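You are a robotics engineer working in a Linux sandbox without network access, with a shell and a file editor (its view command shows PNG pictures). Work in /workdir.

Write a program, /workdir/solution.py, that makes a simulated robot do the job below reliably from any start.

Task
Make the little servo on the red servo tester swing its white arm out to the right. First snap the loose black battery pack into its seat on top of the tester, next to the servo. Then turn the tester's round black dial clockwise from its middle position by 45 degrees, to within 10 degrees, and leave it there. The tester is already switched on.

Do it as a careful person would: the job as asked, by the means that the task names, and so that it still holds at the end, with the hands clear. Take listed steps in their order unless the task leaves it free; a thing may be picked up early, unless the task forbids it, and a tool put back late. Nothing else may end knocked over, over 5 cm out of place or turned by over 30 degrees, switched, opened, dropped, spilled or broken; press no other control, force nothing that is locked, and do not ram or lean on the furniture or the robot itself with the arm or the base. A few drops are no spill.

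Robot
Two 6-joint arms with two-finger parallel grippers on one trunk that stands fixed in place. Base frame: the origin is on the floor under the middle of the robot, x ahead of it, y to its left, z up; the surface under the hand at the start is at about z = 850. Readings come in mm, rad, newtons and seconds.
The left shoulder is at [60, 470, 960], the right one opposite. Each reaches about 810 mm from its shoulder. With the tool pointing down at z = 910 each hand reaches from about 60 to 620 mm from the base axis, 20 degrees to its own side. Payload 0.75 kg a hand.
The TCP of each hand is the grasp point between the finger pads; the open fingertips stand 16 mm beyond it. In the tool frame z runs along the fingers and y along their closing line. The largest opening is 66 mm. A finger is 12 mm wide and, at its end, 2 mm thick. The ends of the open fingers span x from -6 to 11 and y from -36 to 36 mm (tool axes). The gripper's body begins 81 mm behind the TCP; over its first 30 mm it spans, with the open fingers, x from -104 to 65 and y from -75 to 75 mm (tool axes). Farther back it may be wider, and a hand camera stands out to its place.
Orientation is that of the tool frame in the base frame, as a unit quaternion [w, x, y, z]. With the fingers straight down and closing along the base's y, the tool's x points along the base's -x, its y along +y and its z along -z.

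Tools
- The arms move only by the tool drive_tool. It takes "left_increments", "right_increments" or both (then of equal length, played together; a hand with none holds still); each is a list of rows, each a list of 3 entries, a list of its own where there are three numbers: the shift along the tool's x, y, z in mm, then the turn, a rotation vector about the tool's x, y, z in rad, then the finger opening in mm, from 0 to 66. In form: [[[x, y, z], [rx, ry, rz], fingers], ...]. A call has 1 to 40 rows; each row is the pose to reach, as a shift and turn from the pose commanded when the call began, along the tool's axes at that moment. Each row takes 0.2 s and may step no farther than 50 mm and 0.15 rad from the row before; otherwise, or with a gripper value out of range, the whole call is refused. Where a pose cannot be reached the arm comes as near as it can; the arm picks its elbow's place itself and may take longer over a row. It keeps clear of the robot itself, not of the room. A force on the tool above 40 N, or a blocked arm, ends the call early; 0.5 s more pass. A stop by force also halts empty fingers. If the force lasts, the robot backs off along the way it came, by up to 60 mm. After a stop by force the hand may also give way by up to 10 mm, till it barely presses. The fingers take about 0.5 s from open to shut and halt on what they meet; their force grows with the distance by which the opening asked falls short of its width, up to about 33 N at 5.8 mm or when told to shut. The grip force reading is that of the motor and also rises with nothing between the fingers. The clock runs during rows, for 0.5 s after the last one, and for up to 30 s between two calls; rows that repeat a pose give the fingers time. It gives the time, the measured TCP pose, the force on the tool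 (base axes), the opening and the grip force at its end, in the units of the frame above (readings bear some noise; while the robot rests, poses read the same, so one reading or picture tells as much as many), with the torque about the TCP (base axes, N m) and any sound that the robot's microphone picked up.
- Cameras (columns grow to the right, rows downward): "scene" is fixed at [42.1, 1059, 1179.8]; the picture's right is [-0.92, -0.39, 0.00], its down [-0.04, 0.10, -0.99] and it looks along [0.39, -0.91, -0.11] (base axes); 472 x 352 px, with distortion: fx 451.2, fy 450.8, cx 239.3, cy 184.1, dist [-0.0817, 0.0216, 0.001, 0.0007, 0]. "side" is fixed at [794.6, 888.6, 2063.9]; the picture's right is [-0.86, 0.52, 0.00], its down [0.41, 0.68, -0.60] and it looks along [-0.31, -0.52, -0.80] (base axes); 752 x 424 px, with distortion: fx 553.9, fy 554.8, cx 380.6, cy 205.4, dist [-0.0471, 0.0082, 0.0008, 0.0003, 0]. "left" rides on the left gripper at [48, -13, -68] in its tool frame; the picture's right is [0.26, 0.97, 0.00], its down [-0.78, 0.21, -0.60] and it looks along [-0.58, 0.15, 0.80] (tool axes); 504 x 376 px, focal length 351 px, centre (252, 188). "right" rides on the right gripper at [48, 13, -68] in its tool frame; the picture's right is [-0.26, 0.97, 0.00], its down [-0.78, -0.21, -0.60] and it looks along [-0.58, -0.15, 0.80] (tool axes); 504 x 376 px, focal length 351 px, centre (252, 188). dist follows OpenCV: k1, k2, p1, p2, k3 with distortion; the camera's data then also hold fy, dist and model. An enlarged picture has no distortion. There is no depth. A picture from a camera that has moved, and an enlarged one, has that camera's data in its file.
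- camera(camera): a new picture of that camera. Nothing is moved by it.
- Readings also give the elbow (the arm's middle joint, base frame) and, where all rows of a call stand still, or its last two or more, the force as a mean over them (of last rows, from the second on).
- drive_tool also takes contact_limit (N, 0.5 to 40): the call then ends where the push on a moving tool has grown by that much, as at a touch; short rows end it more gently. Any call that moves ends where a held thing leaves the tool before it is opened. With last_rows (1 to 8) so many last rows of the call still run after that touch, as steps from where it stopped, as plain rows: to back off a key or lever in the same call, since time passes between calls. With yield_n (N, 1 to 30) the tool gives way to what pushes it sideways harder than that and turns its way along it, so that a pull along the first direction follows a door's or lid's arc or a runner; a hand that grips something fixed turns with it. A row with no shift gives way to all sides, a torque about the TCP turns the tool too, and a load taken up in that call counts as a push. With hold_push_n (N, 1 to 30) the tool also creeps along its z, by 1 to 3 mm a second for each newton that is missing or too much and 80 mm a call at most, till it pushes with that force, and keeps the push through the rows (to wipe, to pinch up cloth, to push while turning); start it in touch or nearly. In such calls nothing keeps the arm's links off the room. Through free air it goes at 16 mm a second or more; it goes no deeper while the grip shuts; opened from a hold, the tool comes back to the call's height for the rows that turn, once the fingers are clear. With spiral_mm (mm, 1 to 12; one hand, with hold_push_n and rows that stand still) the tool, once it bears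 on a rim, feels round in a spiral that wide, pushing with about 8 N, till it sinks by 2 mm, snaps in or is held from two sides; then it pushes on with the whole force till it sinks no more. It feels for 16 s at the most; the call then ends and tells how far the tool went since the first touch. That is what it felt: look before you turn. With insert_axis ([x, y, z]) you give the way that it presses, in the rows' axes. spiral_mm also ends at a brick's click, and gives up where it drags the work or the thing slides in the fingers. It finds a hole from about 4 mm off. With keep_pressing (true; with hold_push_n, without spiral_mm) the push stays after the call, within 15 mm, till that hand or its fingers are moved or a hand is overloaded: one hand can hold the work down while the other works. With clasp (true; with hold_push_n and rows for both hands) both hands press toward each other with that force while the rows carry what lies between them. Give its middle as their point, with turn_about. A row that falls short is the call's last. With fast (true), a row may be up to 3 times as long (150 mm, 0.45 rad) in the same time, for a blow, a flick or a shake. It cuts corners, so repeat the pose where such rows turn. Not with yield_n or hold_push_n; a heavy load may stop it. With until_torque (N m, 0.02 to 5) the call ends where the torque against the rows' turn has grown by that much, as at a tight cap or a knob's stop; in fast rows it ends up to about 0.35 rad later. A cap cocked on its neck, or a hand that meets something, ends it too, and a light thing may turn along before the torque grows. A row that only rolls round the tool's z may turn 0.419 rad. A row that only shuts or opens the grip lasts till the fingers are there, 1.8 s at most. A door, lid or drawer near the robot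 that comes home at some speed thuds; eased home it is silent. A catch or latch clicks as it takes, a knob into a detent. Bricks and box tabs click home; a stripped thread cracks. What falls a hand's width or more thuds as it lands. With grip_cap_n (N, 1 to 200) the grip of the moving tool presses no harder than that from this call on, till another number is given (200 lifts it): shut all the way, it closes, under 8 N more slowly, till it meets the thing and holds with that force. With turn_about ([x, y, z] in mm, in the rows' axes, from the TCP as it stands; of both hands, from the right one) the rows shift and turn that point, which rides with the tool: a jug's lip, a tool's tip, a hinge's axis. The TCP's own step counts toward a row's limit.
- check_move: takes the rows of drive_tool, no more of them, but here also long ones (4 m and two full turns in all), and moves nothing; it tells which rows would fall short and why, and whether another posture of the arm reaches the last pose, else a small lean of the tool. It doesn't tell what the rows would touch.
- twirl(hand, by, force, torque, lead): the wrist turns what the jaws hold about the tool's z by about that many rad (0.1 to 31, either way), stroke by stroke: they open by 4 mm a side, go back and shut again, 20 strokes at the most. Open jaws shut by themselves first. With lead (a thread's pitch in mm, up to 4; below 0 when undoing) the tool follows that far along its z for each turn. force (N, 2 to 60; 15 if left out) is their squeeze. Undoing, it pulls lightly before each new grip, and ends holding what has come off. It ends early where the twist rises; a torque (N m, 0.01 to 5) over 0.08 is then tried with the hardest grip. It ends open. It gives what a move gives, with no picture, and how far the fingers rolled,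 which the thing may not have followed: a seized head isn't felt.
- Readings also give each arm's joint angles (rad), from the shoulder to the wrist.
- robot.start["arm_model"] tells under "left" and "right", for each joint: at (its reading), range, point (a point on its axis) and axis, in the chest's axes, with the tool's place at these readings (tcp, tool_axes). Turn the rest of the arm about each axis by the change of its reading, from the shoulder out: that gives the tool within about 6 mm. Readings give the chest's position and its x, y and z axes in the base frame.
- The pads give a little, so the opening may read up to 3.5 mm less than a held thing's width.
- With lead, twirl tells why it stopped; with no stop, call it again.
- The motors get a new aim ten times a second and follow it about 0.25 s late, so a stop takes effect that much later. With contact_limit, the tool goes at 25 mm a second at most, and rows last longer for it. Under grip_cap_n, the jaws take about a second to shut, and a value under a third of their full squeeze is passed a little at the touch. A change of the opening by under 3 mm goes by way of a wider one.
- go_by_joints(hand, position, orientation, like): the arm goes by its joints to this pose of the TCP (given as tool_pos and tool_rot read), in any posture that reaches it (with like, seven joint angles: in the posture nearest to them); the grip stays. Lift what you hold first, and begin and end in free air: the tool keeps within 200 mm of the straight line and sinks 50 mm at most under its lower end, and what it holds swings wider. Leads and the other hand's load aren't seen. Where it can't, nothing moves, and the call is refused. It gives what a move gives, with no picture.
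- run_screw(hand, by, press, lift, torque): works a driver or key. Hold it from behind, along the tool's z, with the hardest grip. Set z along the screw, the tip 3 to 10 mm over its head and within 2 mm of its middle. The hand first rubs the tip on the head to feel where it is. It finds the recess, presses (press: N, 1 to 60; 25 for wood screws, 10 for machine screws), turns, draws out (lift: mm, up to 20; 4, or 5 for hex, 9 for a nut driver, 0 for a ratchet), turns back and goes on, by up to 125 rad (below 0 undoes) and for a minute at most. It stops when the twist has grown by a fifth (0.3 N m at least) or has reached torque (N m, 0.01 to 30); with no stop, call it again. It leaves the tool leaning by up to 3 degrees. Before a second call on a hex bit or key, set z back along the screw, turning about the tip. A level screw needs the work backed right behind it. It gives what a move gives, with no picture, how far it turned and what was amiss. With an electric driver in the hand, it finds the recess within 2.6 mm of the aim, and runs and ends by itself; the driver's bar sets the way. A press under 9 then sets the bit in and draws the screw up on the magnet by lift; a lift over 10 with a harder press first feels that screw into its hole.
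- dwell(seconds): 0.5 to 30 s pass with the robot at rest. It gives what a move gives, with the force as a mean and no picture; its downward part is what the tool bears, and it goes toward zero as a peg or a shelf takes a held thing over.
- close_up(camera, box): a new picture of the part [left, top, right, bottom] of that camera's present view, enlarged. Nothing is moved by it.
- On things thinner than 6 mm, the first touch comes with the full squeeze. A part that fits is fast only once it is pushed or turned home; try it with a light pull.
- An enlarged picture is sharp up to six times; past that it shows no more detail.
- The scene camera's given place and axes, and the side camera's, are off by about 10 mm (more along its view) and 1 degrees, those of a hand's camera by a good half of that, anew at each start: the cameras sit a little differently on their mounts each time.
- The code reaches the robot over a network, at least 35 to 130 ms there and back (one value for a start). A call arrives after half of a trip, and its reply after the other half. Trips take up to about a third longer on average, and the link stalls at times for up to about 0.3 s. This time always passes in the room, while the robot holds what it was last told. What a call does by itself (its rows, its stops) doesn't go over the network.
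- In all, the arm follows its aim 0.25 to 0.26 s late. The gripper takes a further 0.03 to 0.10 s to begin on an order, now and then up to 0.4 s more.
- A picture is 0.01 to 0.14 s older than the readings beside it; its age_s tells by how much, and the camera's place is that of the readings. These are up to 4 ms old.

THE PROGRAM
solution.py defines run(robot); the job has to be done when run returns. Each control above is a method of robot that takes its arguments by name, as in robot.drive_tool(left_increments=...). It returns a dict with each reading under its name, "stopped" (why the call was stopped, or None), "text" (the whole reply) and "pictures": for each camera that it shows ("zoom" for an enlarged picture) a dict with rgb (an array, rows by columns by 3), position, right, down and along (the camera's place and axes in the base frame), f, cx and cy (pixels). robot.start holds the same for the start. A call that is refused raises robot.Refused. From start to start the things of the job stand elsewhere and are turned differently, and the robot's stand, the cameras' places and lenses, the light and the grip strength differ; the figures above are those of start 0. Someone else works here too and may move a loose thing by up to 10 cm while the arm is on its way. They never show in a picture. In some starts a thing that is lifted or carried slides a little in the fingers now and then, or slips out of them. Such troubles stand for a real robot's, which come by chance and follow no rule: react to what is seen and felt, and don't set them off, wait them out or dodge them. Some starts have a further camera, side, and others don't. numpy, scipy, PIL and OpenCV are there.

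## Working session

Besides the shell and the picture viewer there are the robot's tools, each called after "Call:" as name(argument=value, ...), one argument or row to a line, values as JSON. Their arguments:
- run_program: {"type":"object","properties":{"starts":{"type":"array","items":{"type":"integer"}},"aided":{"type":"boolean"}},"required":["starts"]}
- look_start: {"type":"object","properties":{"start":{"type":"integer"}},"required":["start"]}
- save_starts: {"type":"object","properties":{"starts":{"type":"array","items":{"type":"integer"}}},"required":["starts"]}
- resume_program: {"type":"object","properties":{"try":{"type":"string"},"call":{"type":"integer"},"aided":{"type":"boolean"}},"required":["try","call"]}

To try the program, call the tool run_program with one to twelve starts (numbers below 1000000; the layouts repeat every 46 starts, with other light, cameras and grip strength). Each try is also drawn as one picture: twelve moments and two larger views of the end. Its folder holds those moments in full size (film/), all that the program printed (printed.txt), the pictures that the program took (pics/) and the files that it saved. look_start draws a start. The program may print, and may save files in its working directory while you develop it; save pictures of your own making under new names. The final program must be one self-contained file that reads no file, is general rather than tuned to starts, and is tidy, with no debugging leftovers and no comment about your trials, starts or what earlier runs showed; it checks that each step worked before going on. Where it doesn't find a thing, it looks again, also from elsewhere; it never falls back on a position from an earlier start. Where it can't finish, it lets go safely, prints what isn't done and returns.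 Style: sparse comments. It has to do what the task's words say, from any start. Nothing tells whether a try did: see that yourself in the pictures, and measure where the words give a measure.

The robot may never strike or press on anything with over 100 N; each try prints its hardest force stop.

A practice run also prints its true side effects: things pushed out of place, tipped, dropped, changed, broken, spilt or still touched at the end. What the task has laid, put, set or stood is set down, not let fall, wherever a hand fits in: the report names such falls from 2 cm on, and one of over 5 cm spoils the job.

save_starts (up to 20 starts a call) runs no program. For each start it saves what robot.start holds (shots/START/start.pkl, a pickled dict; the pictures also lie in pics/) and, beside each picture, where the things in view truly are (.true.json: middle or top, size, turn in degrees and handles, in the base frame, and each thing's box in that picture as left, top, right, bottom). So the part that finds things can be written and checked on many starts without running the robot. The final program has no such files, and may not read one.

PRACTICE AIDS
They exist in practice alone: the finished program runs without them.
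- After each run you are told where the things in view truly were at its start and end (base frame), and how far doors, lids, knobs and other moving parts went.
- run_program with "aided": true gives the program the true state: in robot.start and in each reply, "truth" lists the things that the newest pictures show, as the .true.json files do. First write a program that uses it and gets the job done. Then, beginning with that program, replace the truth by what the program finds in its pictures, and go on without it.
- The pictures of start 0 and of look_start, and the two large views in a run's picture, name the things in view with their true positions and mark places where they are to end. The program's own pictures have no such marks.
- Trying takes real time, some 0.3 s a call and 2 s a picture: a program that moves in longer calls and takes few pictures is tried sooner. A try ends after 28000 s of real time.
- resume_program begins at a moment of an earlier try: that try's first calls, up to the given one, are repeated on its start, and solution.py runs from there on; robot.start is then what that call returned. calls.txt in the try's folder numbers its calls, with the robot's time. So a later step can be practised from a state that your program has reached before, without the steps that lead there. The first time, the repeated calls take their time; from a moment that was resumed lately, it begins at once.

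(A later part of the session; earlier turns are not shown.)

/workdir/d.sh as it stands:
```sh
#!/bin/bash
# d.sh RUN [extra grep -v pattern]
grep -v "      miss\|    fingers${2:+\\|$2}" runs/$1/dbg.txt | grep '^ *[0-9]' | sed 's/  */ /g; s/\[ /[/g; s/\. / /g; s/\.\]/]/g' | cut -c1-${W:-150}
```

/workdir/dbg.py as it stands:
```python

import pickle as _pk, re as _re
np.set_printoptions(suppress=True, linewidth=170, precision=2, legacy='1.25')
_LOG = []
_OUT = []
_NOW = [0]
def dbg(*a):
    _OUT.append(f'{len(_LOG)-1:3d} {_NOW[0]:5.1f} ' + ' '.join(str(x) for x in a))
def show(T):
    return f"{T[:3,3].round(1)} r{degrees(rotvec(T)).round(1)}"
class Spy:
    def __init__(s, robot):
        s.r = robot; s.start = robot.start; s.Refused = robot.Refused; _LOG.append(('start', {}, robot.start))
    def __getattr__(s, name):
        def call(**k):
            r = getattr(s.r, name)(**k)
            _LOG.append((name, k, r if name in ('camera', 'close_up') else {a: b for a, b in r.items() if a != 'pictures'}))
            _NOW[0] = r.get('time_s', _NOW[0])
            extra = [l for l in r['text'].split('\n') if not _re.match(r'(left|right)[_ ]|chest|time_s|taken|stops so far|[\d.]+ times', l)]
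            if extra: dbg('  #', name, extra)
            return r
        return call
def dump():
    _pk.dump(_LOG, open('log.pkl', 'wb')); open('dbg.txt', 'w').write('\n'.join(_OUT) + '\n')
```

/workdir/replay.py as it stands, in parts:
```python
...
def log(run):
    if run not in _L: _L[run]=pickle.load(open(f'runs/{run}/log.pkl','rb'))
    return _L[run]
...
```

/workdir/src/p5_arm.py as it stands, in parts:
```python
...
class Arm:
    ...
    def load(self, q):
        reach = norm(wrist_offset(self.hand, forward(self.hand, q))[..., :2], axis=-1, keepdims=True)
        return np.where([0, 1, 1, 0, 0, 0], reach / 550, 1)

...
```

```bash
cd /workdir; cat src/p3_vis.py
```

```text
# ---------------------------------------------------------------- pictures

class View:
    """A picture, the pose of its camera and what may hide things in it, as (pose, boxes)."""

    def __init__(self, picture, at, blockers):
        self.at, self.blockers = at, list(blockers)
        self.focal, self.centre = picture["f"], np.array([picture["cx"], picture["cy"]]) - .5
        self.rgb = balanced(np.asarray(picture["rgb"], np.float32))
        self.size = np.array(self.rgb.shape[1::-1])
        r, g, b = self.rgb.transpose(2, 0, 1).copy()
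        self.layers = {"red": r, "green": g, "redness": r - (g + b) / 2, "yellowness": g - b}

    def project(self, X, T=np.eye(4)):
        Y = apply(inv(self.at) @ T, X)
        return Y[..., :2] / np.maximum(Y[..., 2:], 1) * self.focal + self.centre

    def shows(self, X, T=np.eye(4), border=2, also=()):
        uv, X = self.project(X, T), apply(T, X)
        ok = ((uv > border) & (uv < self.size - 1 - border)).all(-1)
        for at, boxes in [*self.blockers, *also]:
            ok[ok] = ~hidden(apply(inv(at), X[ok]), apply(inv(at), self.at[:3, 3]), boxes)
        return ok


def balanced(rgb):
    """The picture without its colour cast, which shows in the light and nearly grey parts."""
    pixels = rgb[::3, ::3].reshape(-1, 3) + 1
    pixels = pixels[(pixels.max(1) < 250) & (pixels.min(1) > .55 * pixels.max(1))]
    if len(pixels) < 100:
        return rgb
    pixels = pixels[pixels[:, 1] >= np.percentile(pixels[:, 1], 60)]
    return rgb / np.median(pixels / pixels[:, 1:2], 0)


def camera_pose(picture, position):
    u, _, v = np.linalg.svd(np.c_[picture["right"], picture["down"], picture["along"]])
    return pose(u @ v, position)


def sample(image, uv):
    flat = np.clip(uv, -9, 9000).astype(np.float32).reshape(len(uv), -1, 2)
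    out = cv2.remap(image, flat, None, cv2.INTER_LINEAR, borderMode=cv2.BORDER_REPLICATE)
    return out.reshape(uv.shape[:-1] + image.shape[2:])


def blur(image, sigma):
    return cv2.GaussianBlur(np.asarray(image, np.float32), None, sigma)


def hidden(X, eye, boxes):
    """Points whose line of sight passes through one of the boxes."""
    out = np.zeros(X.shape[:-1], bool)
    ray = eye - X + 1e-9
    for box in np.reshape(boxes, (-1, 3, 2)):
        a, b = (box[:, 0] - X) / ray, (box[:, 1] - X) / ray
        enter, leave = np.minimum(a, b).max(-1), np.maximum(a, b).min(-1)
        out |= (np.maximum(enter, 0) < leave) & (enter < 1)
    return out


def rectangle(x0, x1, y0, y1, step):
    """Points along its sides, away from the corners, and their outward normals."""
    corners = np.array([[x0, y0], [x1, y0], [x1, y1], [x0, y1], [x0, y0]], float)
    points, normals = [], []
    for a, b in zip(corners, corners[1:]):
        length = norm(b - a)
        n = max(1, int(.75 * length / step))
        points += [(a + b) / 2 + (b - a) / length * step * (k - (n - 1) / 2) for k in range(n)]
        normals += [np.array([b[1] - a[1], a[0] - b[0]]) / length] * n
    return np.array(points), np.array(normals)


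def circle(x, y, r, step=1.5):
    a = np.linspace(0, 2 * pi, max(8, int(2 * pi * r / step)), endpoint=False)
    normals = np.c_[cos(a), sin(a)]
    return normals * r + [x, y], normals


class Outlines:
    """Edges of upright parts: (kind, outline, [(height, inset), ...], farthest search in mm)."""

    def __init__(self, parts, solids):
        rings = max(len(part[2]) for part in parts)
        self.points = np.vstack([
            np.stack([np.c_[p - n * inset, np.full(len(p), z)] for z, inset in (profile * rings)[:rings]], 1)
            for _, (p, n), profile, _ in parts])
        self.normals = np.vstack([np.c_[n, np.zeros(len(n))] for _, (_, n), _, _ in parts])
        self.kinds = np.array([kind for kind, (p, _), _, _ in parts for _ in p])
        self.limits = np.array([limit for _, (p, _), _, limit in parts for _ in p])
        self.solids = solids


EDGE_KINDS = {"dark": ("red", -1, .25), "light": ("green", 1, .2), "red": ("redness", 1, .45),
              "yellow": ("yellowness", 1, .35)}


def find_edges(model, view, T, reach):
    """For each visible edge point: the point, its normal in the picture, the edge's place along it, found."""
    eye = apply(inv(T), view.at[:3, 3])
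    along = np.cross([0, 0, 1], model.normals)
    outward = np.cross(along, model.points[:, 0] - eye)
    outward *= np.sign((outward * model.normals).sum(1, keepdims=True))
    X = model.points[np.arange(len(along)), np.einsum("nkj,nj->nk", model.points, outward).argmax(1)]
    seen = view.shows(X, T, 6, [(T, model.solids)])
    if seen.sum() < 6:
        return None
    X, along, kinds, limits = X[seen], along[seen], model.kinds[seen], model.limits[seen]
    uv = view.project(X, T)
    along = view.project(X + along, T) - uv
    normal = np.c_[along[:, 1], -along[:, 0]] / norm(along, axis=1, keepdims=True)
    scale = ((view.project(X + model.normals[seen], T) - uv) * normal).sum(1)
    normal *= np.sign(scale)[:, None]
    s = np.arange(-np.ceil(reach) - 3, np.ceil(reach) + 3.1, .5)
    lines = (uv[:, None, None] + normal[:, None, None] * s[:, None]
             + along[:, None, None] * np.linspace(-.45, .45, 4)[:, None, None])
    s = s[4:-4]
    offset, found = np.zeros(len(X)), np.zeros(len(X), bool)
    for kind in set(kinds):
        layer, sign, contrast = EDGE_KINDS[kind]
        mine = kinds == kind
        profile = cv2.GaussianBlur(sample(view.layers[layer], lines[mine]).mean(1) * sign, (7, 1), 1.2)
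        slope, inner, outer = (profile[:, :-2] - profile[:, 2:])[:, 3:-3], profile[:, :-8], profile[:, 8:]
        step = (inner - outer) / (abs(inner) + abs(outer) + 4)
        limit = np.clip(limits[mine] * abs(scale[mine]), 1.5, reach)[:, None]
        peak = np.pad((slope[:, 1:-1] >= slope[:, :-2]) & (slope[:, 1:-1] > slope[:, 2:]), ((0, 0), (1, 1)))
        peak &= (abs(s) <= limit) & (step > .6 * contrast) & (inner - outer > 3)
        score = peak * np.minimum(step, 2 * contrast) * (1 - .4 * (s / limit) ** 2)
        row, k = np.arange(len(score)), np.clip(score.argmax(1), 1, len(s) - 2)
        a, b, c = slope[row, k - 1], slope[row, k], slope[row, k + 1]
        offset[mine] = s[k] + .25 * np.clip((a - c) / np.minimum(a - 2 * b + c, -1e-6), -1, 1)
        found[mine] = score[row, k] > 0
    return X, normal, (uv * normal).sum(1) + offset, found


def fit_edges(model, view, guess, reaches, trust=(0,) * 6):
    """Pose that lays the model's edges on the picture's, and for each edge point in view whether it fits."""
    T, nudges = guess, np.diag([1e-4] * 3 + [1e-2] * 3)
    for reach in reaches:
        if (edges := find_edges(model, view, T, reach)) is None:
            return guess, np.zeros(1, bool)
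        X, normal, at, found = edges

        def misses(T):
            return (view.project(X, T) * normal).sum(1) - at

        for share in (.5, .35, .25):
            r, D = misses(T), inv(guess) @ T
            J = np.stack([(misses(moved(T, d)) - r) / d.sum() for d in nudges], 1)
            w = found / (1 + (r / max(reach * share, .4)) ** 2) ** 2
            damping = np.diag(np.add([30 * reach ** 2] * 3 + [.01] * 3, trust))
            pull = J.T @ (w * r) + trust * np.r_[rotvec(D), D[:3, 3]]
            T = moved(T, -np.linalg.solve(J.T @ (J * w[:, None]) + damping, pull))
    return T, found & (abs(misses(T)) < .8)


# ---------------------------------------------------------------- seeing the tester

CELL = 4.
GROUND = grid(240, 860, -640, 640, CELL, TABLE)
FLAT = [(0, 0)]
SEAT_PARTS = [("dark", rectangle(14, 62, 0, 52, 2), FLAT, 99), ("light", rectangle(45.3, 50.7, 15.7, 18.3, 1.2), FLAT, 3),
              ("light", rectangle(25, 31, 14.7, 16.05, 2.2), FLAT, 2), ("yellow", circle(28, 26, 4.45), [(0, 0), (.5, 0)], 3),
              ("light", rectangle(27.3, 28.7, 12.4, 18.4, 2.2), FLAT, 2), ("yellow", circle(48, 26, 4.45), [(0, 0), (.5, 0)], 3)]
OTHER_PARTS = [("dark", rectangle(-3, 15, -42, -14, 2), FLAT, 99),
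               ("dark", circle(*DIAL_AT[:2], 13.5, 2), [(0, 0), (2, 0), (DIAL_TOP, 2.2)], 99),
               ("dark", circle(-3.6, 44, 4.6, 2.5), FLAT, 99),
               ("red", rectangle(-67.6, 67.6, -54.7, 54.7, 4), [(-24.3, 0), (-3.5, 0), (0, 3.5)], 99),
               ("yellow", circle(42, -28, 7.8), [(0, 0), (5.6, 0), (6.6, 1)], 99),
               ("light", circle(*HORN_AT[:2], 5.5), [(39.3, 0), (42.3, 0)], 4),
               *[("light", circle(x, y, 2.1), [(.3, 0)], 3) for x, y in ((-62, -49), (62, -49), (-62, 49))]]
SOLIDS = [(-58, -18, 16, 36, 0, 36), (-65, -11, 16, 36, 24, 28), (-46, -30, -32, -16, 0, 17), (1, 11, -38, -18, 0, 6)]
BARE_TESTER = Outlines(SEAT_PARTS + OTHER_PARTS, SOLIDS)
LOADED_TESTER = Outlines(OTHER_PARTS, SOLIDS + [(15, 61, 1, 51, 0, 30)])


@lru_cache
def tester_pattern(turn):
    X = apply(rz(-turn), grid(-104, 104, -104, 104, CELL))
    outside, dark = distance(X, np.eye(4), CASE), distance(X, np.eye(4), SEAT + SERVO + DIAL + SWITCH) <= 0
    return np.where(outside > 0, -outside / 25 * (outside < 20), np.where(dark, -1.5, 1)).astype(np.float32)


def search_tester(view, model, near=None):
    """The tester's pose, anywhere in the view or close to the pose near; or None."""
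    X = GROUND + [0, 0, TESTER_TOP - TABLE]
    r, g, _ = sample(view.rgb, view.project(X)).transpose(2, 0, 1)
    red = view.shows(X) * np.clip(((r - g) / (r + g + 10) - .25) * 8, -1, 1)
    turns = radians(np.arange(0, 360, 7.5))
    scores = np.array([cv2.filter2D(red, -1, tester_pattern(turn), borderType=cv2.BORDER_CONSTANT) for turn in turns])
    scores = (scores * (blur(red > 0, 8) > .2)).reshape(len(turns), -1)
    X, best = X.reshape(-1, 3), scores.max(1)
    if near is None:
        peaks = [k for k in np.argsort(-best) if best[k] >= max(best[k - 1], best[k + 1 - len(best)], 1)]
        guesses = [shift(*X[scores[k].argmax()]) @ rz(turns[k]) for k in peaks[:5]]
    else:
        scores = np.where(norm(X - near[:3, 3], axis=1) < 45, scores, -inf)
        guesses = [near] + [shift(*X[scores[k].argmax()]) @ rz(turns[k])
                            for k in np.argsort(abs(wrap(turns - yaw(near))))[:3]]
    if not guesses:
        return None
    T, _ = max((fit_edges(model, view, T, (16, 12, 9, 6, 4, 2, 2)) for T in guesses),
               key=lambda fit: fit[1].mean() * fit[1].sum())
    T, fits = fit_edges(model, view, T, (6, 4, 2, 2))
    dbg("    tester", show(T), round(fits.mean(), 2), fits.sum())
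    sure = fits.mean() > .42 and fits.sum() > 60 or near is not None and fits.mean() > .55 and fits.sum() > 30
    return T if sure and tilt(T) < .25 else None


def seat_is_bare(view, tester):
    r, g, b = sample(view.rgb, view.project(grid(23, 53, 21, 31, 1), tester)).T
    return np.mean((g > 1.5 * b + 3) & (g > .5 * r)) > .04


def read_dial(view, tester):
    """Clockwise angle of the dial's white mark from the middle position, or None."""
    angles, step = radians(np.arange(-120, 120)), .2
    X = apply(rz(-angles), grid(-3.6, 3.6, 3.2, 8.8, step).reshape(-1, 3)).reshape(len(angles), -1, 37, 3)
    top = tester @ shift(*DIAL_AT[:2], DIAL_TOP)
    light = np.log(sample(view.layers["green"], view.project(X, top)) + 5)
    ridge = light[..., 7:-7] - np.maximum(light[..., :-14], light[..., 14:])
    ridge = np.minimum(ridge[..., :-2], np.minimum(ridge[..., 1:-1], ridge[..., 2:]))
    score = (ridge.mean(1) + np.percentile(ridge, 20, axis=1)).max(1) / 2
    dbg("    mark", degrees(angles[score.argmax()]), round(score.max(), 2))
    if score.max() < .25 or not view.shows(X[score.argmax(), :, 18], top).all():
        return None
    return np.average(angles, weights=np.maximum(score - .85 * score.max(), 0))


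def bare_ground(view, things):
    """For each cell of the table: 1 where it is bare, -1 where something lies, 0 where it isn't seen."""
    light, unit = np.log(view.rgb + 8), view.focal / (view.at[2, 3] - TABLE)
    kernel = np.ones((int(4 * unit) * 2 + 1,) * 2, np.uint8)
    green = blur(light[..., 1], .7)
    thin = np.maximum(*(cv2.morphologyEx(green, op, kernel) for op in (cv2.MORPH_BLACKHAT, cv2.MORPH_TOPHAT)))
    hue = blur(light[..., ::2] - light[..., 1:2], 1)
    uv, seen = view.project(GROUND), view.shows(GROUND, border=6, also=things)
    seen = cv2.erode(seen.astype(np.uint8), np.ones((5, 5))) > 0
    if not seen.any():
        return seen * 0
    hue = norm(hue - np.median(sample(hue, uv)[seen], 0), axis=-1)
    odd = (thin > .3) | (hue > .4) | (green < np.percentile(sample(green, uv)[seen], 75) - 1.5)
    return seen * np.where(sample(cv2.dilate(np.float32(odd), np.ones((3, 3))), uv) > .5, -1, 1)


# ---------------------------------------------------------------- seeing the pack

LETTER_STROKES = [
    (-16.49, 5.62, -16.27, 10.29, -14.33, 5.68, -12.32, 10.27, -12.19, 5.57), (-10.59, 8.48, -9.65, 9.12, -8.44, 8.77,
    -7.99, 5.33), (-8.64, 7.49, -10.5, 7.27, -10.85, 5.91, -9.77, 5.32, -8.31, 6.2), (-6.53, 8.86, -6.57, 5.5),
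    (-6.58, 8.44, -5.4, 8.97), (-4.18, 8.83, -4.2, 5.53), (-4.2, 8.46, -3.04, 8.96), (-0.91, 8.99, -1.84, 8.31, -1.87,
    6.08, -0.68, 5.24, 0.73, 5.92, 0.76, 8.33, -0.22, 9.01), (1.7, 8.85, 2.75, 5.31, 3.99, 8.9, 5.15, 5.31, 6.26,
    8.82), (6.94, 8.82, 8.31, 5.24, 9.73, 8.8), (11.85, 8.92, 10.85, 8.26, 10.78, 6.05, 11.94, 5.15, 13.37, 5.78,
    13.48, 8.12, 12.61, 8.88), (14.99, 10.12, 14.97, 5.38), (16.67, 9.56, 16.59, 5.49, 17.31, 5.24), (16.18, 8.75,
    17.29, 8.77), (-15.14, -0.04, -12.68, -0.09, -12.12, 1.28, -12.75, 2.02, -15.08, 2.12, -15.09, -2.37, -12.47,
    -2.27, -11.82, -1.26, -12.76, 0.14), (-10.79, -2.4, -8.78, 2.31, -6.84, -2.43), (-10.05, -0.9, -7.71, -0.91),
    (-6.61, 2.03, 1.38, 1.97), (-4.86, 2.07, -4.87, -2.45), (-0.38, 1.99, -0.41, -2.49), (5.85, 1.95, 2.72, 1.97, 2.7,
    -2.47, 5.98, -2.5), (2.64, -0.19, 5.62, -0.21), (7.41, -2.54, 7.42, 1.96, 10.23, 1.85, 10.96, 0.89, 10.37, -0.36,
    7.48, -0.53), (9.4, -0.44, 10.85, -2.6), (12.21, 1.97, 13.95, -0.73, 15.72, 1.94), (13.94, -0.54, 13.94, -2.59),
    (-5.42, -10.29, -5.45, -5.64, -7.87, -9.19, -4.7, -9.27), (-3.28, -9.97, -3.32, -10.35), (-0.92, -8.06, -1.66,
    -6.72, -0.93, -5.72, 0.54, -5.81, 1.08, -6.95, 0.51, -7.69, -1.69, -8.55, -1.38, -10.3, 0.53, -10.43, 1.2, -9.18,
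    0.36, -7.81), (4.22, -5.85, 6.16, -10.55, 8.14, -5.88)]
SIGN_BOXES = [(-10, -18.23, 2.61, .64), (-10, -18.23, .64, 2.61), (10, -16.99, 2.37, 1.16)]
LABEL_STEP = .25
LABEL_GRID = grid(-19, 19, -22.5, 13, LABEL_STEP, PACK_BOX[5])


def draw_label(X):
    """The white print on the pack's top, 0 to 1, at the points X."""
    xy = X[..., :2]
    gap = np.min([(abs(xy - box[:2]) - box[2:]).max(-1) for box in SIGN_BOXES], 0)
    for stroke in LETTER_STROKES:
        corners = np.reshape(stroke, (-1, 2))
        for a, b in zip(corners, corners[1:]):
            t = np.clip((xy - a) @ (b - a) / ((b - a) @ (b - a)), 0, 1)
            gap = np.minimum(gap, norm(xy - a - t[..., None] * (b - a), axis=-1) - .4)
    return np.clip(.5 - gap / .3, 0, 1).astype(np.float32)


LABEL = draw_label(LABEL_GRID)


def contrast_of(image, sigma, step=LABEL_STEP):
    a = blur(image, sigma / step)
    a = a - blur(a, 2.5 / step)
    return a / np.sqrt(blur(a * a, 4 / step) + .02 * (a * a).mean() + 1e-9)


def fit_label(view, T):
    """Pose that lays the pack's print on the picture, and how well the two agree, up to 1."""
    X = LABEL_GRID
    for sigma in (1.2, 1, .8, .6, .5, .4, .3, .3, .3):
        seen = view.shows(X[::4, ::4], T).repeat(4, 0).repeat(4, 1)[:X.shape[0], :X.shape[1]]
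        if seen.mean() < .4:
            return T, 0
        have, want = contrast_of(sample(view.layers["green"], view.project(X, T)), sigma), contrast_of(LABEL, sigma)
        gy, gx = np.gradient((have + want) / 2, LABEL_STEP)
        ray = X - apply(inv(T), view.at[:3, 3])
        g = np.stack([gx, gy, -(gx * ray[..., 0] + gy * ray[..., 1]) / ray[..., 2]], -1)
        J, r = np.concatenate([np.cross(X - [0, 0, PACK_BOX[5]], g), g], -1)[seen], (have - want)[seen]
        w = 1 / (1 + blur((have - want) ** 2, 8)[seen] / .5)
        damping = np.diag([1e5 * sigma ** 4] * 3 + [1] * 3)
        x = -np.linalg.solve(J.T @ (J * w[:, None]) + damping, J.T @ (w * r))
        T = moved(T @ shift(z=PACK_BOX[5]), x) @ shift(z=-PACK_BOX[5])
    return T, np.corrcoef(have[seen], want[seen])[0, 1]


def search_label(view, poses, radius):
    """The pack within radius of one of the poses, or None."""
    want = contrast_of(cv2.resize(blur(LABEL, 2), (39, 36), interpolation=cv2.INTER_AREA), .6, 1)
    X = grid(-19 - radius, 19 + radius, -22.25 - radius, 12.75 + radius, 1, PACK_BOX[5])
    poses = np.reshape(poses, (-1, 4, 4))
    image = blur(view.layers["green"], .4 * view.focal / apart(view.at, poses[0])[0])
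    guesses = []
    for T in poses:
        score = cv2.matchTemplate(contrast_of(sample(image, view.project(X, T)), .6, 1), want, cv2.TM_CCOEFF_NORMED)
        _, best, _, (x, y) = cv2.minMaxLoc(score)
        guesses.append((best, T @ shift(x - radius, y - radius)))
    for _, T in sorted(guesses, key=lambda guess: -guess[0])[:3]:
        T, match = fit_label(view, T)
        dbg("    label", show(T), round(match, 2))
        if match > .7:
            return T
    return None


def variants(view, T, lifts, turns):
    """The pose T, nearer to the camera by each of the lifts and turned by each of the turns in degrees."""
    lift, turn = product(lifts, radians(turns))
    toward = view.at[:3, 3] - T[:3, 3]
    return shift(*np.outer(toward / norm(toward), lift)) @ T @ rz(turn)


def box_scores(view, layers, T, box):
    """How well a black box at each of the poses T explains the picture, up to 1."""
    rim, normal = rectangle(*box[:4], 4)
    eye = apply(inv(T), view.at[:3, 3])
    z = np.where(eye[:, :2] @ normal.T > (rim * normal).sum(1), box[4], box[5])
    gap = max(2, 3 * norm(eye[0]) / view.focal)
    outer, inner = (np.dstack([np.broadcast_to(rim + out * normal, z.shape + (2,)), z]) for out in (gap, -gap))
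    top = grid(-.8, .8, -.8, .8, .4, 1).reshape(-1, 3) * box[1::2]
    outer, inner, top = (sample(layers, view.project(X, T)) for X in (outer, inner, top))
    step = np.clip((outer - inner)[..., 0] / .45, -.5, 1) * (outer[..., 2] > .9) * (inner[..., 2] > .9)
    inside = np.hstack([top, inner])[..., 0]
    bright = np.clip((inside - np.minimum(np.median(inside, 1, keepdims=True) + .2, 0)) / .3, 0, 1).mean(1)
    return step.mean(1) - bright - 2 * top[..., 1].mean(1)


def near_to(T, radius):
    return lambda X: norm((X - T[:3, 3])[..., :2], axis=-1) < radius


def search_box(view, level, things, allowed, boxes=(FLAT_BOX, STANDING_BOX)):
    """Pose, box and score of a black thing of the pack's size that rests at that level, or None."""
    X = GROUND + [0, 0, level - TABLE + 25]
    uv, seen = view.project(X), view.shows(X, also=things)
    if not seen.any():
        return None
    light = np.log(blur(view.rgb, .7) + 6)
    light -= np.percentile(sample(light, uv)[seen], 85, axis=0)
    rows, columns = np.mgrid[:view.size[1]:4, :view.size[0]:4]
    rays = np.dstack([(np.dstack([columns, rows]) - view.centre) / view.focal, np.ones(rows.shape)])
    clear = cv2.resize(np.float32(view.shows(300 * rays, view.at)), view.size)
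    colour = np.clip(4 * np.ptp(blur(light, 1), axis=2) - 1.4, 0, 1)
    kernel = np.ones((int(4 * view.focal / (view.at[2, 3] - level)) * 2 + 1,) * 2)
    unprinted = cv2.morphologyEx(light.max(2), cv2.MORPH_OPEN, kernel)
    layers = np.float32(np.dstack([unprinted + 1.1, colour, clear]))
    dark = seen & (sample(layers, uv)[..., 0] < 0)
    blobs = (blur(dark, 3) - .7 * blur(dark, 9)) * allowed(X)
    peaks = (blobs == cv2.dilate(blobs, np.ones((7, 7)))) & (blobs > .1)
    found = []
    for at, box in itertools.product(X[peaks][np.argsort(-blobs[peaks])[:6]], boxes):
        T = shift(at[0], at[1], level + box[5])
        for steps, turns in ((np.arange(-15, 16, 3), range(0, 180, 10)), (np.arange(-2, 2.1, .8), range(-6, 7, 2))):
            x, y, turn = product(steps, steps, radians(turns))
            tries = shift(x, y) @ T @ rz(turn)
            scores = box_scores(view, layers, tries, box) * allowed(tries[:, :3, 3])
            T = tries[scores.argmax()]
        found.append((T, box, scores.max()))
    dbg("    boxes", *[f"{s:.2f} {T[:2, 3].round()} {b[1]};" for T, b, s in sorted(found, key=lambda f: -f[2])[:3]])
    return max((box for box in found if box[2] > .5), key=lambda box: box[2], default=None)


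# ---------------------------------------------------------------- seeing the fingers

FINGER_OUTLINE = np.array([[-11.5, 35.5, -14], [-1.6, 33, 16], [8.8, 33, 16], [14.6, 46.9, -14]])


def fingers_offset(view, tool, image):
    """Where the open fingertips appear in the image, relative to where they should."""
    t = np.linspace(.12, .88, 10)[:, None]
    sides = [(a * [1, s, 1], b * [1, s, 1]) for s in (1, -1) for a, b in zip(FINGER_OUTLINE, FINGER_OUTLINE[1:])]
    X = np.vstack([a + t * (b - a) for a, b in sides])
    along = np.repeat([(b - a) / norm(b - a) for a, b in sides], len(t), 0)
    uv = view.project(X, tool)
    along = view.project(X + along, tool) - uv
    normal = (np.c_[along[:, 1], -along[:, 0]] / norm(along, axis=1, keepdims=True)).reshape(2, -1, 2)
    uv = uv.reshape(normal.shape)
    normal = (normal * np.sign(((uv - uv.mean(1, keepdims=True)) * normal).sum((1, 2), keepdims=True))).reshape(-1, 2)
    best = np.zeros(3)
    for step, count, gap in ((1.5, 12, 6), (.5, 4, 3), (.15, 4, 1.5)):
        tries = best + step * np.transpose(product(*[range(-count, count + 1)] * 3))
        uv = view.project(X + tries[:, None], tool)
        scores = np.clip(sample(image, uv + gap * normal) - sample(image, uv - gap * normal), -1, gap ** .5 / 2).mean(1)
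        best = tries[scores.argmax()]
    dbg("    fingers", best, round(scores.max(), 2))
    return best
```

```bash
cd /workdir; ls runs/022_start17 runs/022_start17/film; W=135 ./d.sh 022_start17 "    tester\|    label\|    boxes" | head -90
```

```text
runs/022_start17:
calls.txt
dbg.txt
film
film.png
log.pkl
pics
printed.txt
solution.py

runs/022_start17/film:
00_0s.png
01_58s.png
02_97s.png
03_163s.png
04_276s.png
05_395s.png
06_610s.png
07_801s.png
08_1003s.png
09_1249s.png
10_1465s.png
11_1751s.png
 8 22.2 tester at [645.6 169.4 880 ] r[-0 0 -8.2]
 11 28.2 pack at [452.1 15.7 865 ] r[0 0 -89.3] up
 11 28.2 SEAT ('left', 9) 2.4
 15 46.6 close left 80 9 2.4 jump [5.5 1.8 -4.3] r[2 1.8 -0.8] q [0.5 0.72 0.87 -0.25 0.96 -2.71]
 17 49.7 close left 40 9 3.5 jump [1.2 -1.6 0.5] r[0.2 -0.1 -0 ] q [0.49 0.87 0.74 -0.26 0.99 -2.74]
 19 52.2 close left 15 9 3.6 jump [0.6 -0.1 0.5] r[-0.2 0.2 -0 ] q [0.49 0.93 0.69 -0.26 0.97 -2.74]
 21 57.6 # drive_tool ['stopped in row 8 (left hand): the force on the tool passed its limit at 40 N (the readings are from after the s
 23 59.6 # drive_tool ['stopped in row 4 (left hand): the force on the tool passed its limit at 40 N (the readings are from after the s
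 25 62.0 # drive_tool ['stopped in row 5 (left hand): the force on the tool passed its limit at 40 N (the readings are from after the s
 26 62.7 TROUBLE stopped in row 5 (left hand): the force on the tool passed its limit at 40 N (the readings are from after the stop); t
 26 62.7 None
 28 66.1 tester at [654.3 165.2 880 ] r[0 0 -8.2]
 31 71.1 pack at [453.9 11.1 865 ] r[-0 -0 -90.7] up
 31 71.1 SLIDE ('left', 34) [-19.8 -2.9 0 ] r[-0 0 -0]
 33 76.0 close left 80 34 0.1 jump [-4.9 2.3 -4.8] r[2 1.5 -1.1] q [0.52 0.62 0.92 -0.16 1.2 -2.75]
 35 78.8 close left 30 34 0.1 jump [1 -0.7 -0.4] r[-1.9 -0.3 0.5] q [0.52 0.64 1.06 -0.19 1.08 -2.73]
 38 84.7 gripped servo 19.8 19.6
 39 86.7 slid [1.2 -2.4 -0.4] r[0.2 0.4 0.2]
 44 93.8 dragged [-19.8 -2.8 0 ] r[0 0 -1.4]
 46 97.0 tester at [633.8 167.3 880 ] r[-0 -0 -10]
 49 102.8 pack at [454.1 11.5 865 ] r[-0 -0 -90.7] up
 49 102.8 SEAT ('left', 9) 1.8
 51 107.1 close left 80 9 1.8 jump [-3.5 5.4 -4.3] r[2.1 1.7 0.1] q [0.5 0.68 0.95 -0.23 0.92 -2.73]
 53 109.7 close left 40 9 1.8 jump [1.2 -0.9 0.3] r[0.1 -0.1 -0 ] q [0.5 0.76 0.93 -0.26 0.9 -2.72]
 55 112.5 close left 15 9 1.9 jump [0.3 -0.6 0.8] r[-0.2 0.3 0 ] q [0.5 0.83 0.9 -0.28 0.88 -2.71]
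 59 127.1 close left 80 9 0.4 jump [9.4 -4.9 -5.3] r[1.3 -0.9 -1.5] q [0.66 0.56 1.27 0.59 0.98 1.97]
 61 129.3 close left 30 9 0.4 jump [0.4 1.6 1.9] r[0.6 0.9 -0.1] q [0.71 0.66 1.28 0.64 0.87 1.89]
 64 134.5 gripped 47.9 32.6 off [-1.3 -0.5 -1.7] r[0.4 0.5 -0.1]
 66 136.8 held moved [-0.2 -0.6 -19.8] r[0.1 0.2 -0.6]
 68 147.6 FORCED DROP at [27.8 4.8 85.1] r[-14.1 1.9 15.1]
 70 151.2 TROUBLE the pack slipped out of the fingers
 70 151.2 None
 73 155.0 # drive_tool ['stopped in row 3 (left hand): the force on the tool passed its limit at 40 N (the readings are from after the 
 75 158.6 # drive_tool ['stopped in row 10 (left hand): the force on the tool passed its limit at 40 N (the readings are from after the
 79 162.8 # drive_tool ['stopped in row 3 (left hand): the force on the tool passed its limit at 40 N (the readings are from after the 
 82 166.2 tester at [633.7 166.2 880 ] r[0 -0 -9.6]
 84 171.7 tester at [634.4 169.7 880 ] r[-0 0 -9.6]
 87 177.9 tester at [634.5 167.7 880 ] r[-0 -0 -9.2]
105 239.6 tester at [635.3 167.1 880 ] r[0 0 -9.6]
109 253.7 tester at [631.5 167.2 880 ] r[0 -0 -9.8]
111 258.2 tester at [631.4 169.1 880 ] r[0 -0 -9.8]
114 264.5 tester at [634.8 166.4 880 ] r[-0 -0 -9.9]
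116 270.5 tester at [632 165.4 880 ] r[-0 -0 -9.6]
126 301.0 tester at [645.5 159.4 880 ] r[0 0 -10.3]
159 394.8 TROUBLE the pack is nowhere to be seen
159 394.8 None
163 409.8 tester at [634.6 168.5 880 ] r[-0 -0 -9]
165 415.6 tester at [634.8 169.1 880 ] r[0 0 -9.5]
168 422.3 tester at [634.4 167 880 ] r[-0 -0 -9.2]
186 483.4 tester at [635.5 167.5 880 ] r[0 0 -9.6]
190 496.9 tester at [632.2 167.5 880 ] r[0 0 -9.8]
192 501.1 tester at [631.5 169 880 ] r[-0 -0 -9.8]
200 525.7 tester at [631.8 161.6 880 ] r[0 0 -10.9]
202 530.0 tester at [627.4 162.5 880 ] r[-0 0 -11.1]
204 534.0 tester at [629.7 168.7 880 ] r[-0 -0 -11.2]
207 539.6 tester at [644.4 159.2 880 ] r[0 0 -10.3]
240 629.3 TROUBLE the pack is nowhere to be seen
240 629.3 None
244 644.6 tester at [632.8 166.5 880 ] r[-0 -0 -10]
246 649.7 tester at [633.8 168.4 880 ] r[-0 -0 -9.9]
249 655.4 tester at [633.1 166.7 880 ] r[0 0 -9.8]
255 671.2 tester at [630.5 164.5 880 ] r[0 -0 -9.4]
257 679.1 tester at [635.4 166.7 880 ] r[-0 0 -9.6]
268 722.7 tester at [631.8 167.5 880 ] r[-0 0 -9.8]
270 726.8 tester at [631.4 169.1 880 ] r[0 0 -9.8]
278 751.6 tester at [631.9 162.2 880 ] r[-0 -0 -10.9]
280 756.2 tester at [627.5 162.3 880 ] r[0 -0 -11.1]
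282 760.8 tester at [629.7 168.5 880 ] r[0 0 -11.1]
285 765.8 tester at [644.1 160.4 880 ] r[-0 -0 -10.3]
314 838.6 TROUBLE the pack is nowhere to be seen
314 838.6 None
318 854.0 tester at [633.5 166.9 880 ] r[-0 -0 -10]
320 858.3 tester at [633.8 168.2 880 ] r[-0 0 -9.9]
323 863.6 tester at [633.1 166.5 880 ] r[-0 0 -9.7]
329 879.1 tester at [630.7 164.7 880 ] r[0 0 -9.4]
331 886.8 tester at [635.1 167.4 880 ] r[-0 -0 -9.6]
342 929.8 tester at [632.1 167.4 880 ] r[-0 -0 -9.8]
344 933.5 tester at [631.5 169.2 880 ] r[0 -0 -9.8]
347 938.5 tester at [635.1 165.5 880 ] r[-0 -0 -9.9]
349 943.9 tester at [631.5 165 880 ] r[0 0 -9.7]
351 948.6 tester at [631.8 168.7 880 ] r[0 0 -9.9]
361 979.0 tester at [645.1 159.5 880 ] r[0 -0 -10.2]
363 985.0 tester at [623.8 163.4 880 ] r[-0 -0 -10.7]
388 1047.0 TROUBLE the pack is nowhere to be seen
388 1047.0 None
392 1061.8 tester at [634.1 167.3 880 ] r[0 0 -9.5]
394 1065.8 tester at [634.1 169.1 880 ] r[0 0 -9.5]
397 1070.8 tester at [634.6 168.1 880 ] r[0 0 -9.3]
410 1108.8 tester at [629.9 170.2 880 ] r[0 -0 -8.7]
416 1131.6 tester at [635.5 167.3 880 ] r[0 0 -9.6]
```

View /workdir/runs/022_start17/film.png

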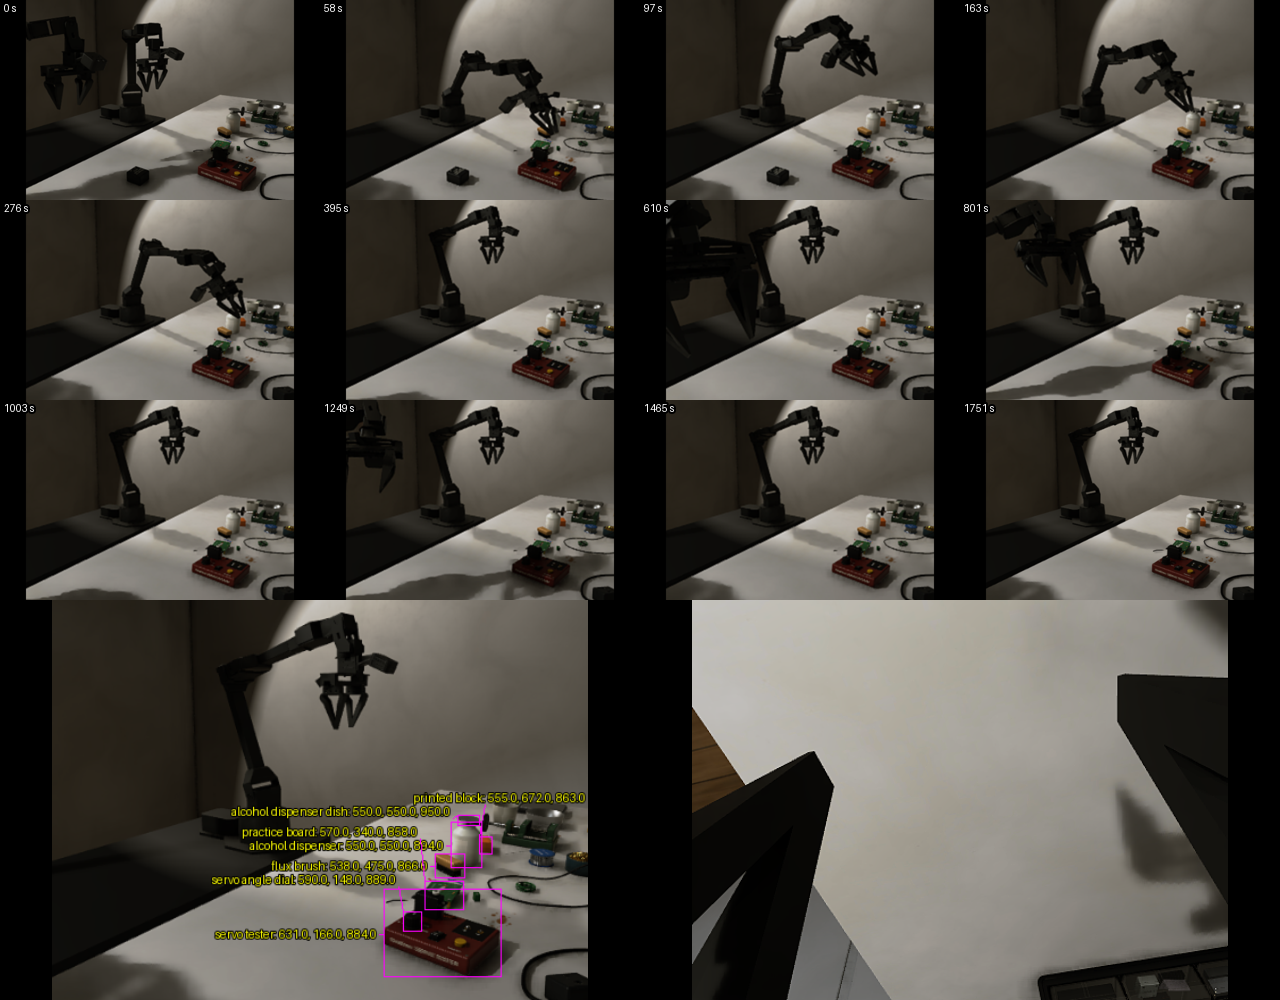

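```bash
cd /workdir; for r in $(ls runs); do if grep -q "slipped out" runs/$r/dbg.txt 2>/dev/null; then echo "== $r"; W=130 ./d.sh $r "    tester\|    label\|    boxes" | grep -B4 -A0 "slipped out" | grep -v "close \|--"; fi; done | cut -c1-140 | head -90
```

```text
== 021_start11
 27 69.4 gripped 43.8 26.1 off [1.1 1.1 0.9] r[0.1 -0.5 -0.4]
 29 71.2 held moved [1.6 0.8 -18.2] r[-0.4 0.5 0.4]
 30 75.4 # drive_tool ['stopped in row 16 (left hand): the held thing left the tool; the commanded pose is now the measured one']
 31 76.2 TROUBLE the pack slipped out of the fingers
 77 162.3 gripped 47.3 26.0 off [-1.2 -0.3 1.1] r[0.2 0 0.4]
 79 164.1 held moved [-0.3 0.1 1 ] r[-1.8 -0.7 -0.1]
 80 167.9 # drive_tool ['stopped in row 15 (left hand): the held thing left the tool; the commanded pose is now the measured one']
 81 168.7 TROUBLE the pack slipped out of the fingers
== 021_start16
 18 41.6 gripped 43.2 31.9 off [-0.7 0.2 1.5] r[0.1 0.1 -0 ]
 20 43.4 held moved [-1.8 0.9 1.4] r[1.3 -0.5 -0.3]
 21 45.9 # drive_tool ['stopped in row 8 (right hand): the held thing left the tool; the commanded pose is now the measured one']
 22 46.6 TROUBLE the pack slipped out of the fingers
== 022_start12
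 45 102.9 gripped 47.7 22.8 off [-0.7 0.2 -0.2] r[0.1 0.1 0 ]
 47 104.7 held moved [-0.3 0.2 0.6] r[-0 0.6 0.2]
 48 114.3 FORCED DROP at [34.2 24.8 134.8] r[-0.2 0.6 0.3]
 49 115.5 # drive_tool ['heard: thud']
 50 117.0 TROUBLE the pack slipped out of the fingers
== 022_start16
 18 41.9 gripped 43.2 32.3 off [1.3 1 1.2] r[-0 0 -0.2]
 20 43.7 held moved [0.5 1.6 1.1] r[1.3 -0.8 -0.5]
 21 47.6 # drive_tool ['stopped in row 14 (right hand): the held thing left the tool; the commanded pose is now the measured one']
 22 48.4 TROUBLE the pack slipped out of the fingers
 46 95.3 gripped 43.0 32.3 off [-0.2 -0.2 -0.8] r[-0 0 -0.6]
 48 97.6 held moved [0.1 -1.4 -13.2] r[-1 0.1 0.1]
 49 105.6 FORCED DROP at [-8.7 72.9 110.9] r[11.9 -33.1 -63.2]
 51 108.1 TROUBLE the pack slipped out of the fingers
== 022_start17
 64 134.5 gripped 47.9 32.6 off [-1.3 -0.5 -1.7] r[0.4 0.5 -0.1]
 66 136.8 held moved [-0.2 -0.6 -19.8] r[0.1 0.2 -0.6]
 68 147.6 FORCED DROP at [27.8 4.8 85.1] r[-14.1 1.9 15.1]
 70 151.2 TROUBLE the pack slipped out of the fingers
== 022_start19
 25 56.5 gripped 43.2 32.5 off [-0.9 0.7 0.6] r[0 0.1 0.2]
 27 58.2 held moved [-2.3 0.8 0.8] r[1.5 -0.7 0.1]
 28 62.0 # drive_tool ['stopped in row 14 (right hand): the held thing left the tool; the commanded pose is now the measured one']
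 29 62.8 TROUBLE the pack slipped out of the fingers
154 375.8 gripped 43.4 32.5 off [0.6 0.5 1.3] r[0.3 -0 0 ]
156 377.6 held moved [-0.4 3.5 1.9] r[2.9 -0.1 -0 ]
157 383.8 # drive_tool ['stopped in row 25 (right hand): the held thing left the tool; the commanded pose is now the measured one'
158 384.6 TROUBLE the pack slipped out of the fingers
== 022_start21
 47 115.4 gripped 43.1 32.7 off [-0.1 1.2 1.5] r[0.4 0.2 -0.3]
 49 117.1 held moved [-1.7 1 1 ] r[1.2 0.3 0 ]
 50 121.7 FORCED DROP at [62.5 -84.6 53.1] r[-2.8 0.5 -21.9]
 52 125.0 TROUBLE the pack slipped out of the fingers
== 022_start22
 71 164.4 gripped 43.3 32.8 off [-1.2 1.8 1.9] r[0.3 -0.2 0.4]
 73 166.2 held moved [-0.6 -0.4 -0.1] r[0.7 -0.2 0.7]
 74 168.4 FORCED DROP at [65.9 10.7 48.3] r[-0.5 -0.4 -2.9]
 76 170.9 TROUBLE the pack slipped out of the fingers
```

```bash
cd /workdir; cat > t27.py <<'E'
import pickle,glob,numpy as np
np.set_printoptions(suppress=True,precision=0,linewidth=150)
for f in sorted(glob.glob('runs/*/log.pkl')):
    try: log=pickle.load(open(f,'rb'))
    except Exception as e: continue
    for i,(n,k,r) in enumerate(log):
        if r.get('stopped') and 'held thing left' in str(r['stopped']):
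            h='left' if 'left_increments' in k else 'right'
            print(f.split('/')[1],i,len(k[h+'_increments']),r['stopped'][:18],[ (round(log[j][2]['time_s'],1),np.array(log[j][2][h+'_tool_pos'])) for j in (i-3,i-2,i) if h+'_tool_pos' in log[j][2]])
E
python3 t27.py; cat t16.py | head -50; cat replay.py
```

```text
import json,glob,time,sys
from solution import *
def layout(i):
    T={}
    for f in glob.glob(f'shots/{i}/pics/*.true.json'):
        for t in json.load(open(f))['things']: T[t['name']]=t
    f=lambda t,z:shift(*t['centre'][:2],z)@rz(radians(t['yaw']))
    return f(T['servo tester'],880),f(T['battery pack'],865),T
def plan(i,T,B,ty):
    t0=time.time();home=T;out=[]
    clutter=np.array([[506+d*.64,ty-62+d*.77,850] for d in (-22,0,22)]+[[570+a,ty+b,850] for a in(-25,0,25) for b in(-35,0,35)]+[[538,ty+135,850],[528,ty+62,850]])
    if not seat_in_reach(T,12):
        room=handle_costs(T,[(T,TESTER_BOXES),(B,[PACK_BOX])],False);obst=np.vstack([clutter,apply(B,lattice([PACK_BOX],20))])
        for n,goal in enumerate(itertools.islice(nearer_places(home,False,22),300)):
            best=cheapest(room+both_hands(slide_costs,T,inv(T)@goal,6))
            if best and free_to_slide(T,goal,obst): break
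        else: print(i,'NO DRAG',T[:2,3],degrees(yaw(T)));return
        k=best[1];out.append(f'drag {best[0]} side{HANDLE[k]} askew{degrees(ASKEW[k]):.0f} lean{degrees(HANDLE_LEAN[k]):.0f} n{n} {(goal-T)[:2,3]} {degrees(wrap(yaw(goal)-yaw(T))):.0f}');T=goal
    wishes=both_hands(seat_costs,T,12);things=[(T,TESTER_BOXES)]
    P=lambda B:grasp_room(B,things)+both_hands(arm_cost,B@GRASPS,12)
    if not cheapest(P(B)+wishes):
        free=(norm(SPOTS[:,None]-clutter,axis=-1).min(1)>55)&(distance(SPOTS,T,CASE)>65)
        r=plan_set_down(SPOTS[free],15,B,P(B),GRASPS,wishes,things,27)
        if r is None: print(i,'NO SET');return
        out.append(f'move {r[0]} {r[2][:2,3]} {degrees(yaw(r[2])):.0f}');B=r[2]
    h,k=cheapest(P(B)+wishes);out.append(f'seat {h} {degrees(LEANS[k]):.0f} {(P(B)+wishes).min():.1f}')
    if not dial_in_reach(T,12):
        room=handle_costs(T,[(T,TESTER_BOXES+SWUNG_HORN),(T@SEATED,[PACK_BOX])],True)
        for n,goal in enumerate(itertools.islice(nearer_places(home,True,22),300)):
            best=cheapest(room+both_hands(slide_costs,T,inv(T)@goal,6))
            if best and free_to_slide(T,goal,clutter): break
        else: print(i,'NO DRAG2',T[:2,3],degrees(yaw(T)));return
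        k=best[1];out.append(f'DRAG2 {best[0]} side{HANDLE[k]} askew{degrees(ASKEW[k]):.0f} lean{degrees(HANDLE_LEAN[k]):.0f} n{n} {(goal-T)[:2,3]} {degrees(wrap(yaw(goal)-yaw(T))):.0f}');T=goal
    c=both_hands(stroke_costs,T,radians(-45),12);h,n,k=cheapest(c);out.append(f'dial {h} {5*(n+1)} lean{degrees(lean_of(DIAL_GRIPS[k])):.0f} {c.min():.1f}')
    if displacement(inv(home)@T)>1:
        room=handle_costs(T,[(T,TESTER_BOXES+SWUNG_HORN),(T@SEATED,[PACK_BOX])],True)
        out.append('BACK '+str(next(((b[0],int(HANDLE[b[1]]),round(float(displacement(inv(home)@g)),2)) for g in ways_back(T,home) if (b:=cheapest(room+both_hands(slide_costs,T,inv(T)@g,6)))),None)))
    print(i,' | '.join(out),f'{time.time()-t0:.1f}s',flush=True)
if __name__=='__main__':
  for i in map(int,sys.argv[1:]) if sys.argv[1:] else range(36):
    T,B,W=layout(i);plan(i,T,B,W['practice board']['centre'][1] if 'practice board' in W else T[1,3]+170)
# helpers to look at logged pictures with the present vision code
import pickle,json,glob,sys
from mont import mont
exec(''.join(open(f).read() for f in ('src/p1_geom.py','dbg.py','src/p2_shapes.py','src/p3_vis.py')))
def tool_of(r,h): return pose(Rotation.from_quat(np.roll(r[h+'_tool_rot'],-1)).as_matrix(),r[h+'_tool_pos'])
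_L={}
def log(run):
    if run not in _L: _L[run]=pickle.load(open(f'runs/{run}/log.pkl','rb'))
    return _L[run]
def getview(run,k):
    L=log(run);c,a,r=L[k];h=a['camera']
    last=[x[2] for x in L[:k] if 'left_tool_pos' in x[2]][-1];tool=tool_of(last,h)
    p=r['pictures'][h if c=='camera' else 'zoom']
    ims=[];v0=None
    for j,(c2,a2,r2) in enumerate(L):
        if j==0 or c2=='camera' and a2['camera']==h and len(ims)<3:
            ims.append(blur(np.log(np.float32(r2['pictures'][h]['rgb']).sum(2)+20),1))
    s=L[0][2];t0=tool_of(s,h);v0=View(s['pictures'][h],camera_pose(s['pictures'][h],apply(t0,CAMERA_AT[h])),[])
    o=fingers_offset(v0,t0,np.mean(ims,0))
    return View(p,camera_pose(p,apply(tool,CAMERA_AT[h]-o)),[(tool,finger_boxes(last[h+'_width']))]),tool
def overlay(v,model,T,sc=2,name=''):
    im=cv2.resize(np.uint8(255*(v.rgb/255)**.6),None,fx=sc,fy=sc,interpolation=cv2.INTER_CUBIC)
    X,n,at,found=find_edges(model,v,T,2);uv=v.project(X,T);m=(uv*n).sum(1)-at
    for p,f,e in zip(uv,found,m): cv2.circle(im,tuple(int(c) for c in (p+.5)*sc),2,(0,255,0) if f and abs(e)<.8 else (255,255,0) if f else (0,128,255),-1)
    cv2.putText(im,name,(5,20),0,.6,(255,255,0),2)
    return im
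def pic(v,name=''):
    im=np.uint8(255*(v.rgb/255)**.6);cv2.putText(im,name,(5,20),0,.6,(255,255,0),2);return im
def TT(x,y,z,*r): return pose(Rotation.from_rotvec(radians(r)).as_matrix(),[x,y,z])Traceback (most recent call last):
  File "/workdir/t27.py", line 6, in <module>
    for i,(n,k,r) in enumerate(log):
          ^^^^^^^
ValueError: not enough values to unpack (expected 3, got 2)
```

```bash
cd /workdir; sed -i 's/    for i,(n,k,r) in enumerate(log):/    if any(len(x)!=3 for x in log): continue\n    for i,(n,k,r) in enumerate(log):/' t27.py; python3 t27.py
```

```text
Traceback (most recent call last):
  File "/workdir/t27.py", line 10, in <module>
    print(f.split('/')[1],i,len(k[h+'_increments']),r['stopped'][:18],[ (round(log[j][2]['time_s'],1),np.array(log[j][2][h+'_tool_pos'])) for j in (i-3,i-2,i) if h+'_tool_pos' in log[j][2]])
                                ~^^^^^^^^^^^^^^^^^
KeyError: 'right_increments'
```

```bash
cd /workdir; sed -i "s/len(k\[h+'_increments'\])/n,len(k.get(h+'_increments',[]))/" t27.py; python3 t27.py
```

```text
006_start24 26 go_by_joints 0 stopped (right han [(26.1, array([ 449., -198.,  988.])), (27.6, array([ 449., -199.,  990.]))]
008_start70 14 drive_tool 40 stopped in row 1 ( [(15.9, array([ 450., -201.,  954.])), (17.6, array([ 450., -200.,  958.]))]
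021_start11 30 drive_tool 40 stopped in row 16  [(69.4, array([443.,  94., 871.])), (71.2, array([442.,  93., 890.])), (75.4, array([447.,  97., 943.]))]
021_start11 80 drive_tool 19 stopped in row 15  [(162.3, array([414.,  74., 870.])), (164.1, array([412.,  74., 887.])), (167.9, array([555., 131., 931.]))]
021_start16 21 drive_tool 14 stopped in row 8 ( [(41.6, array([ 449., -154.,  870.])), (43.4, array([ 447., -156.,  888.])), (45.9, array([ 431., -156.,  896.]))]
022_start16 21 drive_tool 14 stopped in row 14  [(41.9, array([ 450., -156.,  870.])), (43.7, array([ 448., -156.,  888.])), (47.6, array([ 416., -156.,  900.]))]
022_start19 28 drive_tool 16 stopped in row 14  [(56.5, array([ 447., -193.,  872.])), (58.2, array([ 446., -195.,  889.])), (62.0, array([ 528., -142.,  925.]))]
022_start19 157 drive_tool 40 stopped in row 25  [(375.8, array([ 499., -303.,  863.])), (377.6, array([ 497., -304.,  880.])), (383.8, array([ 556., -209.,  918.]))]
```

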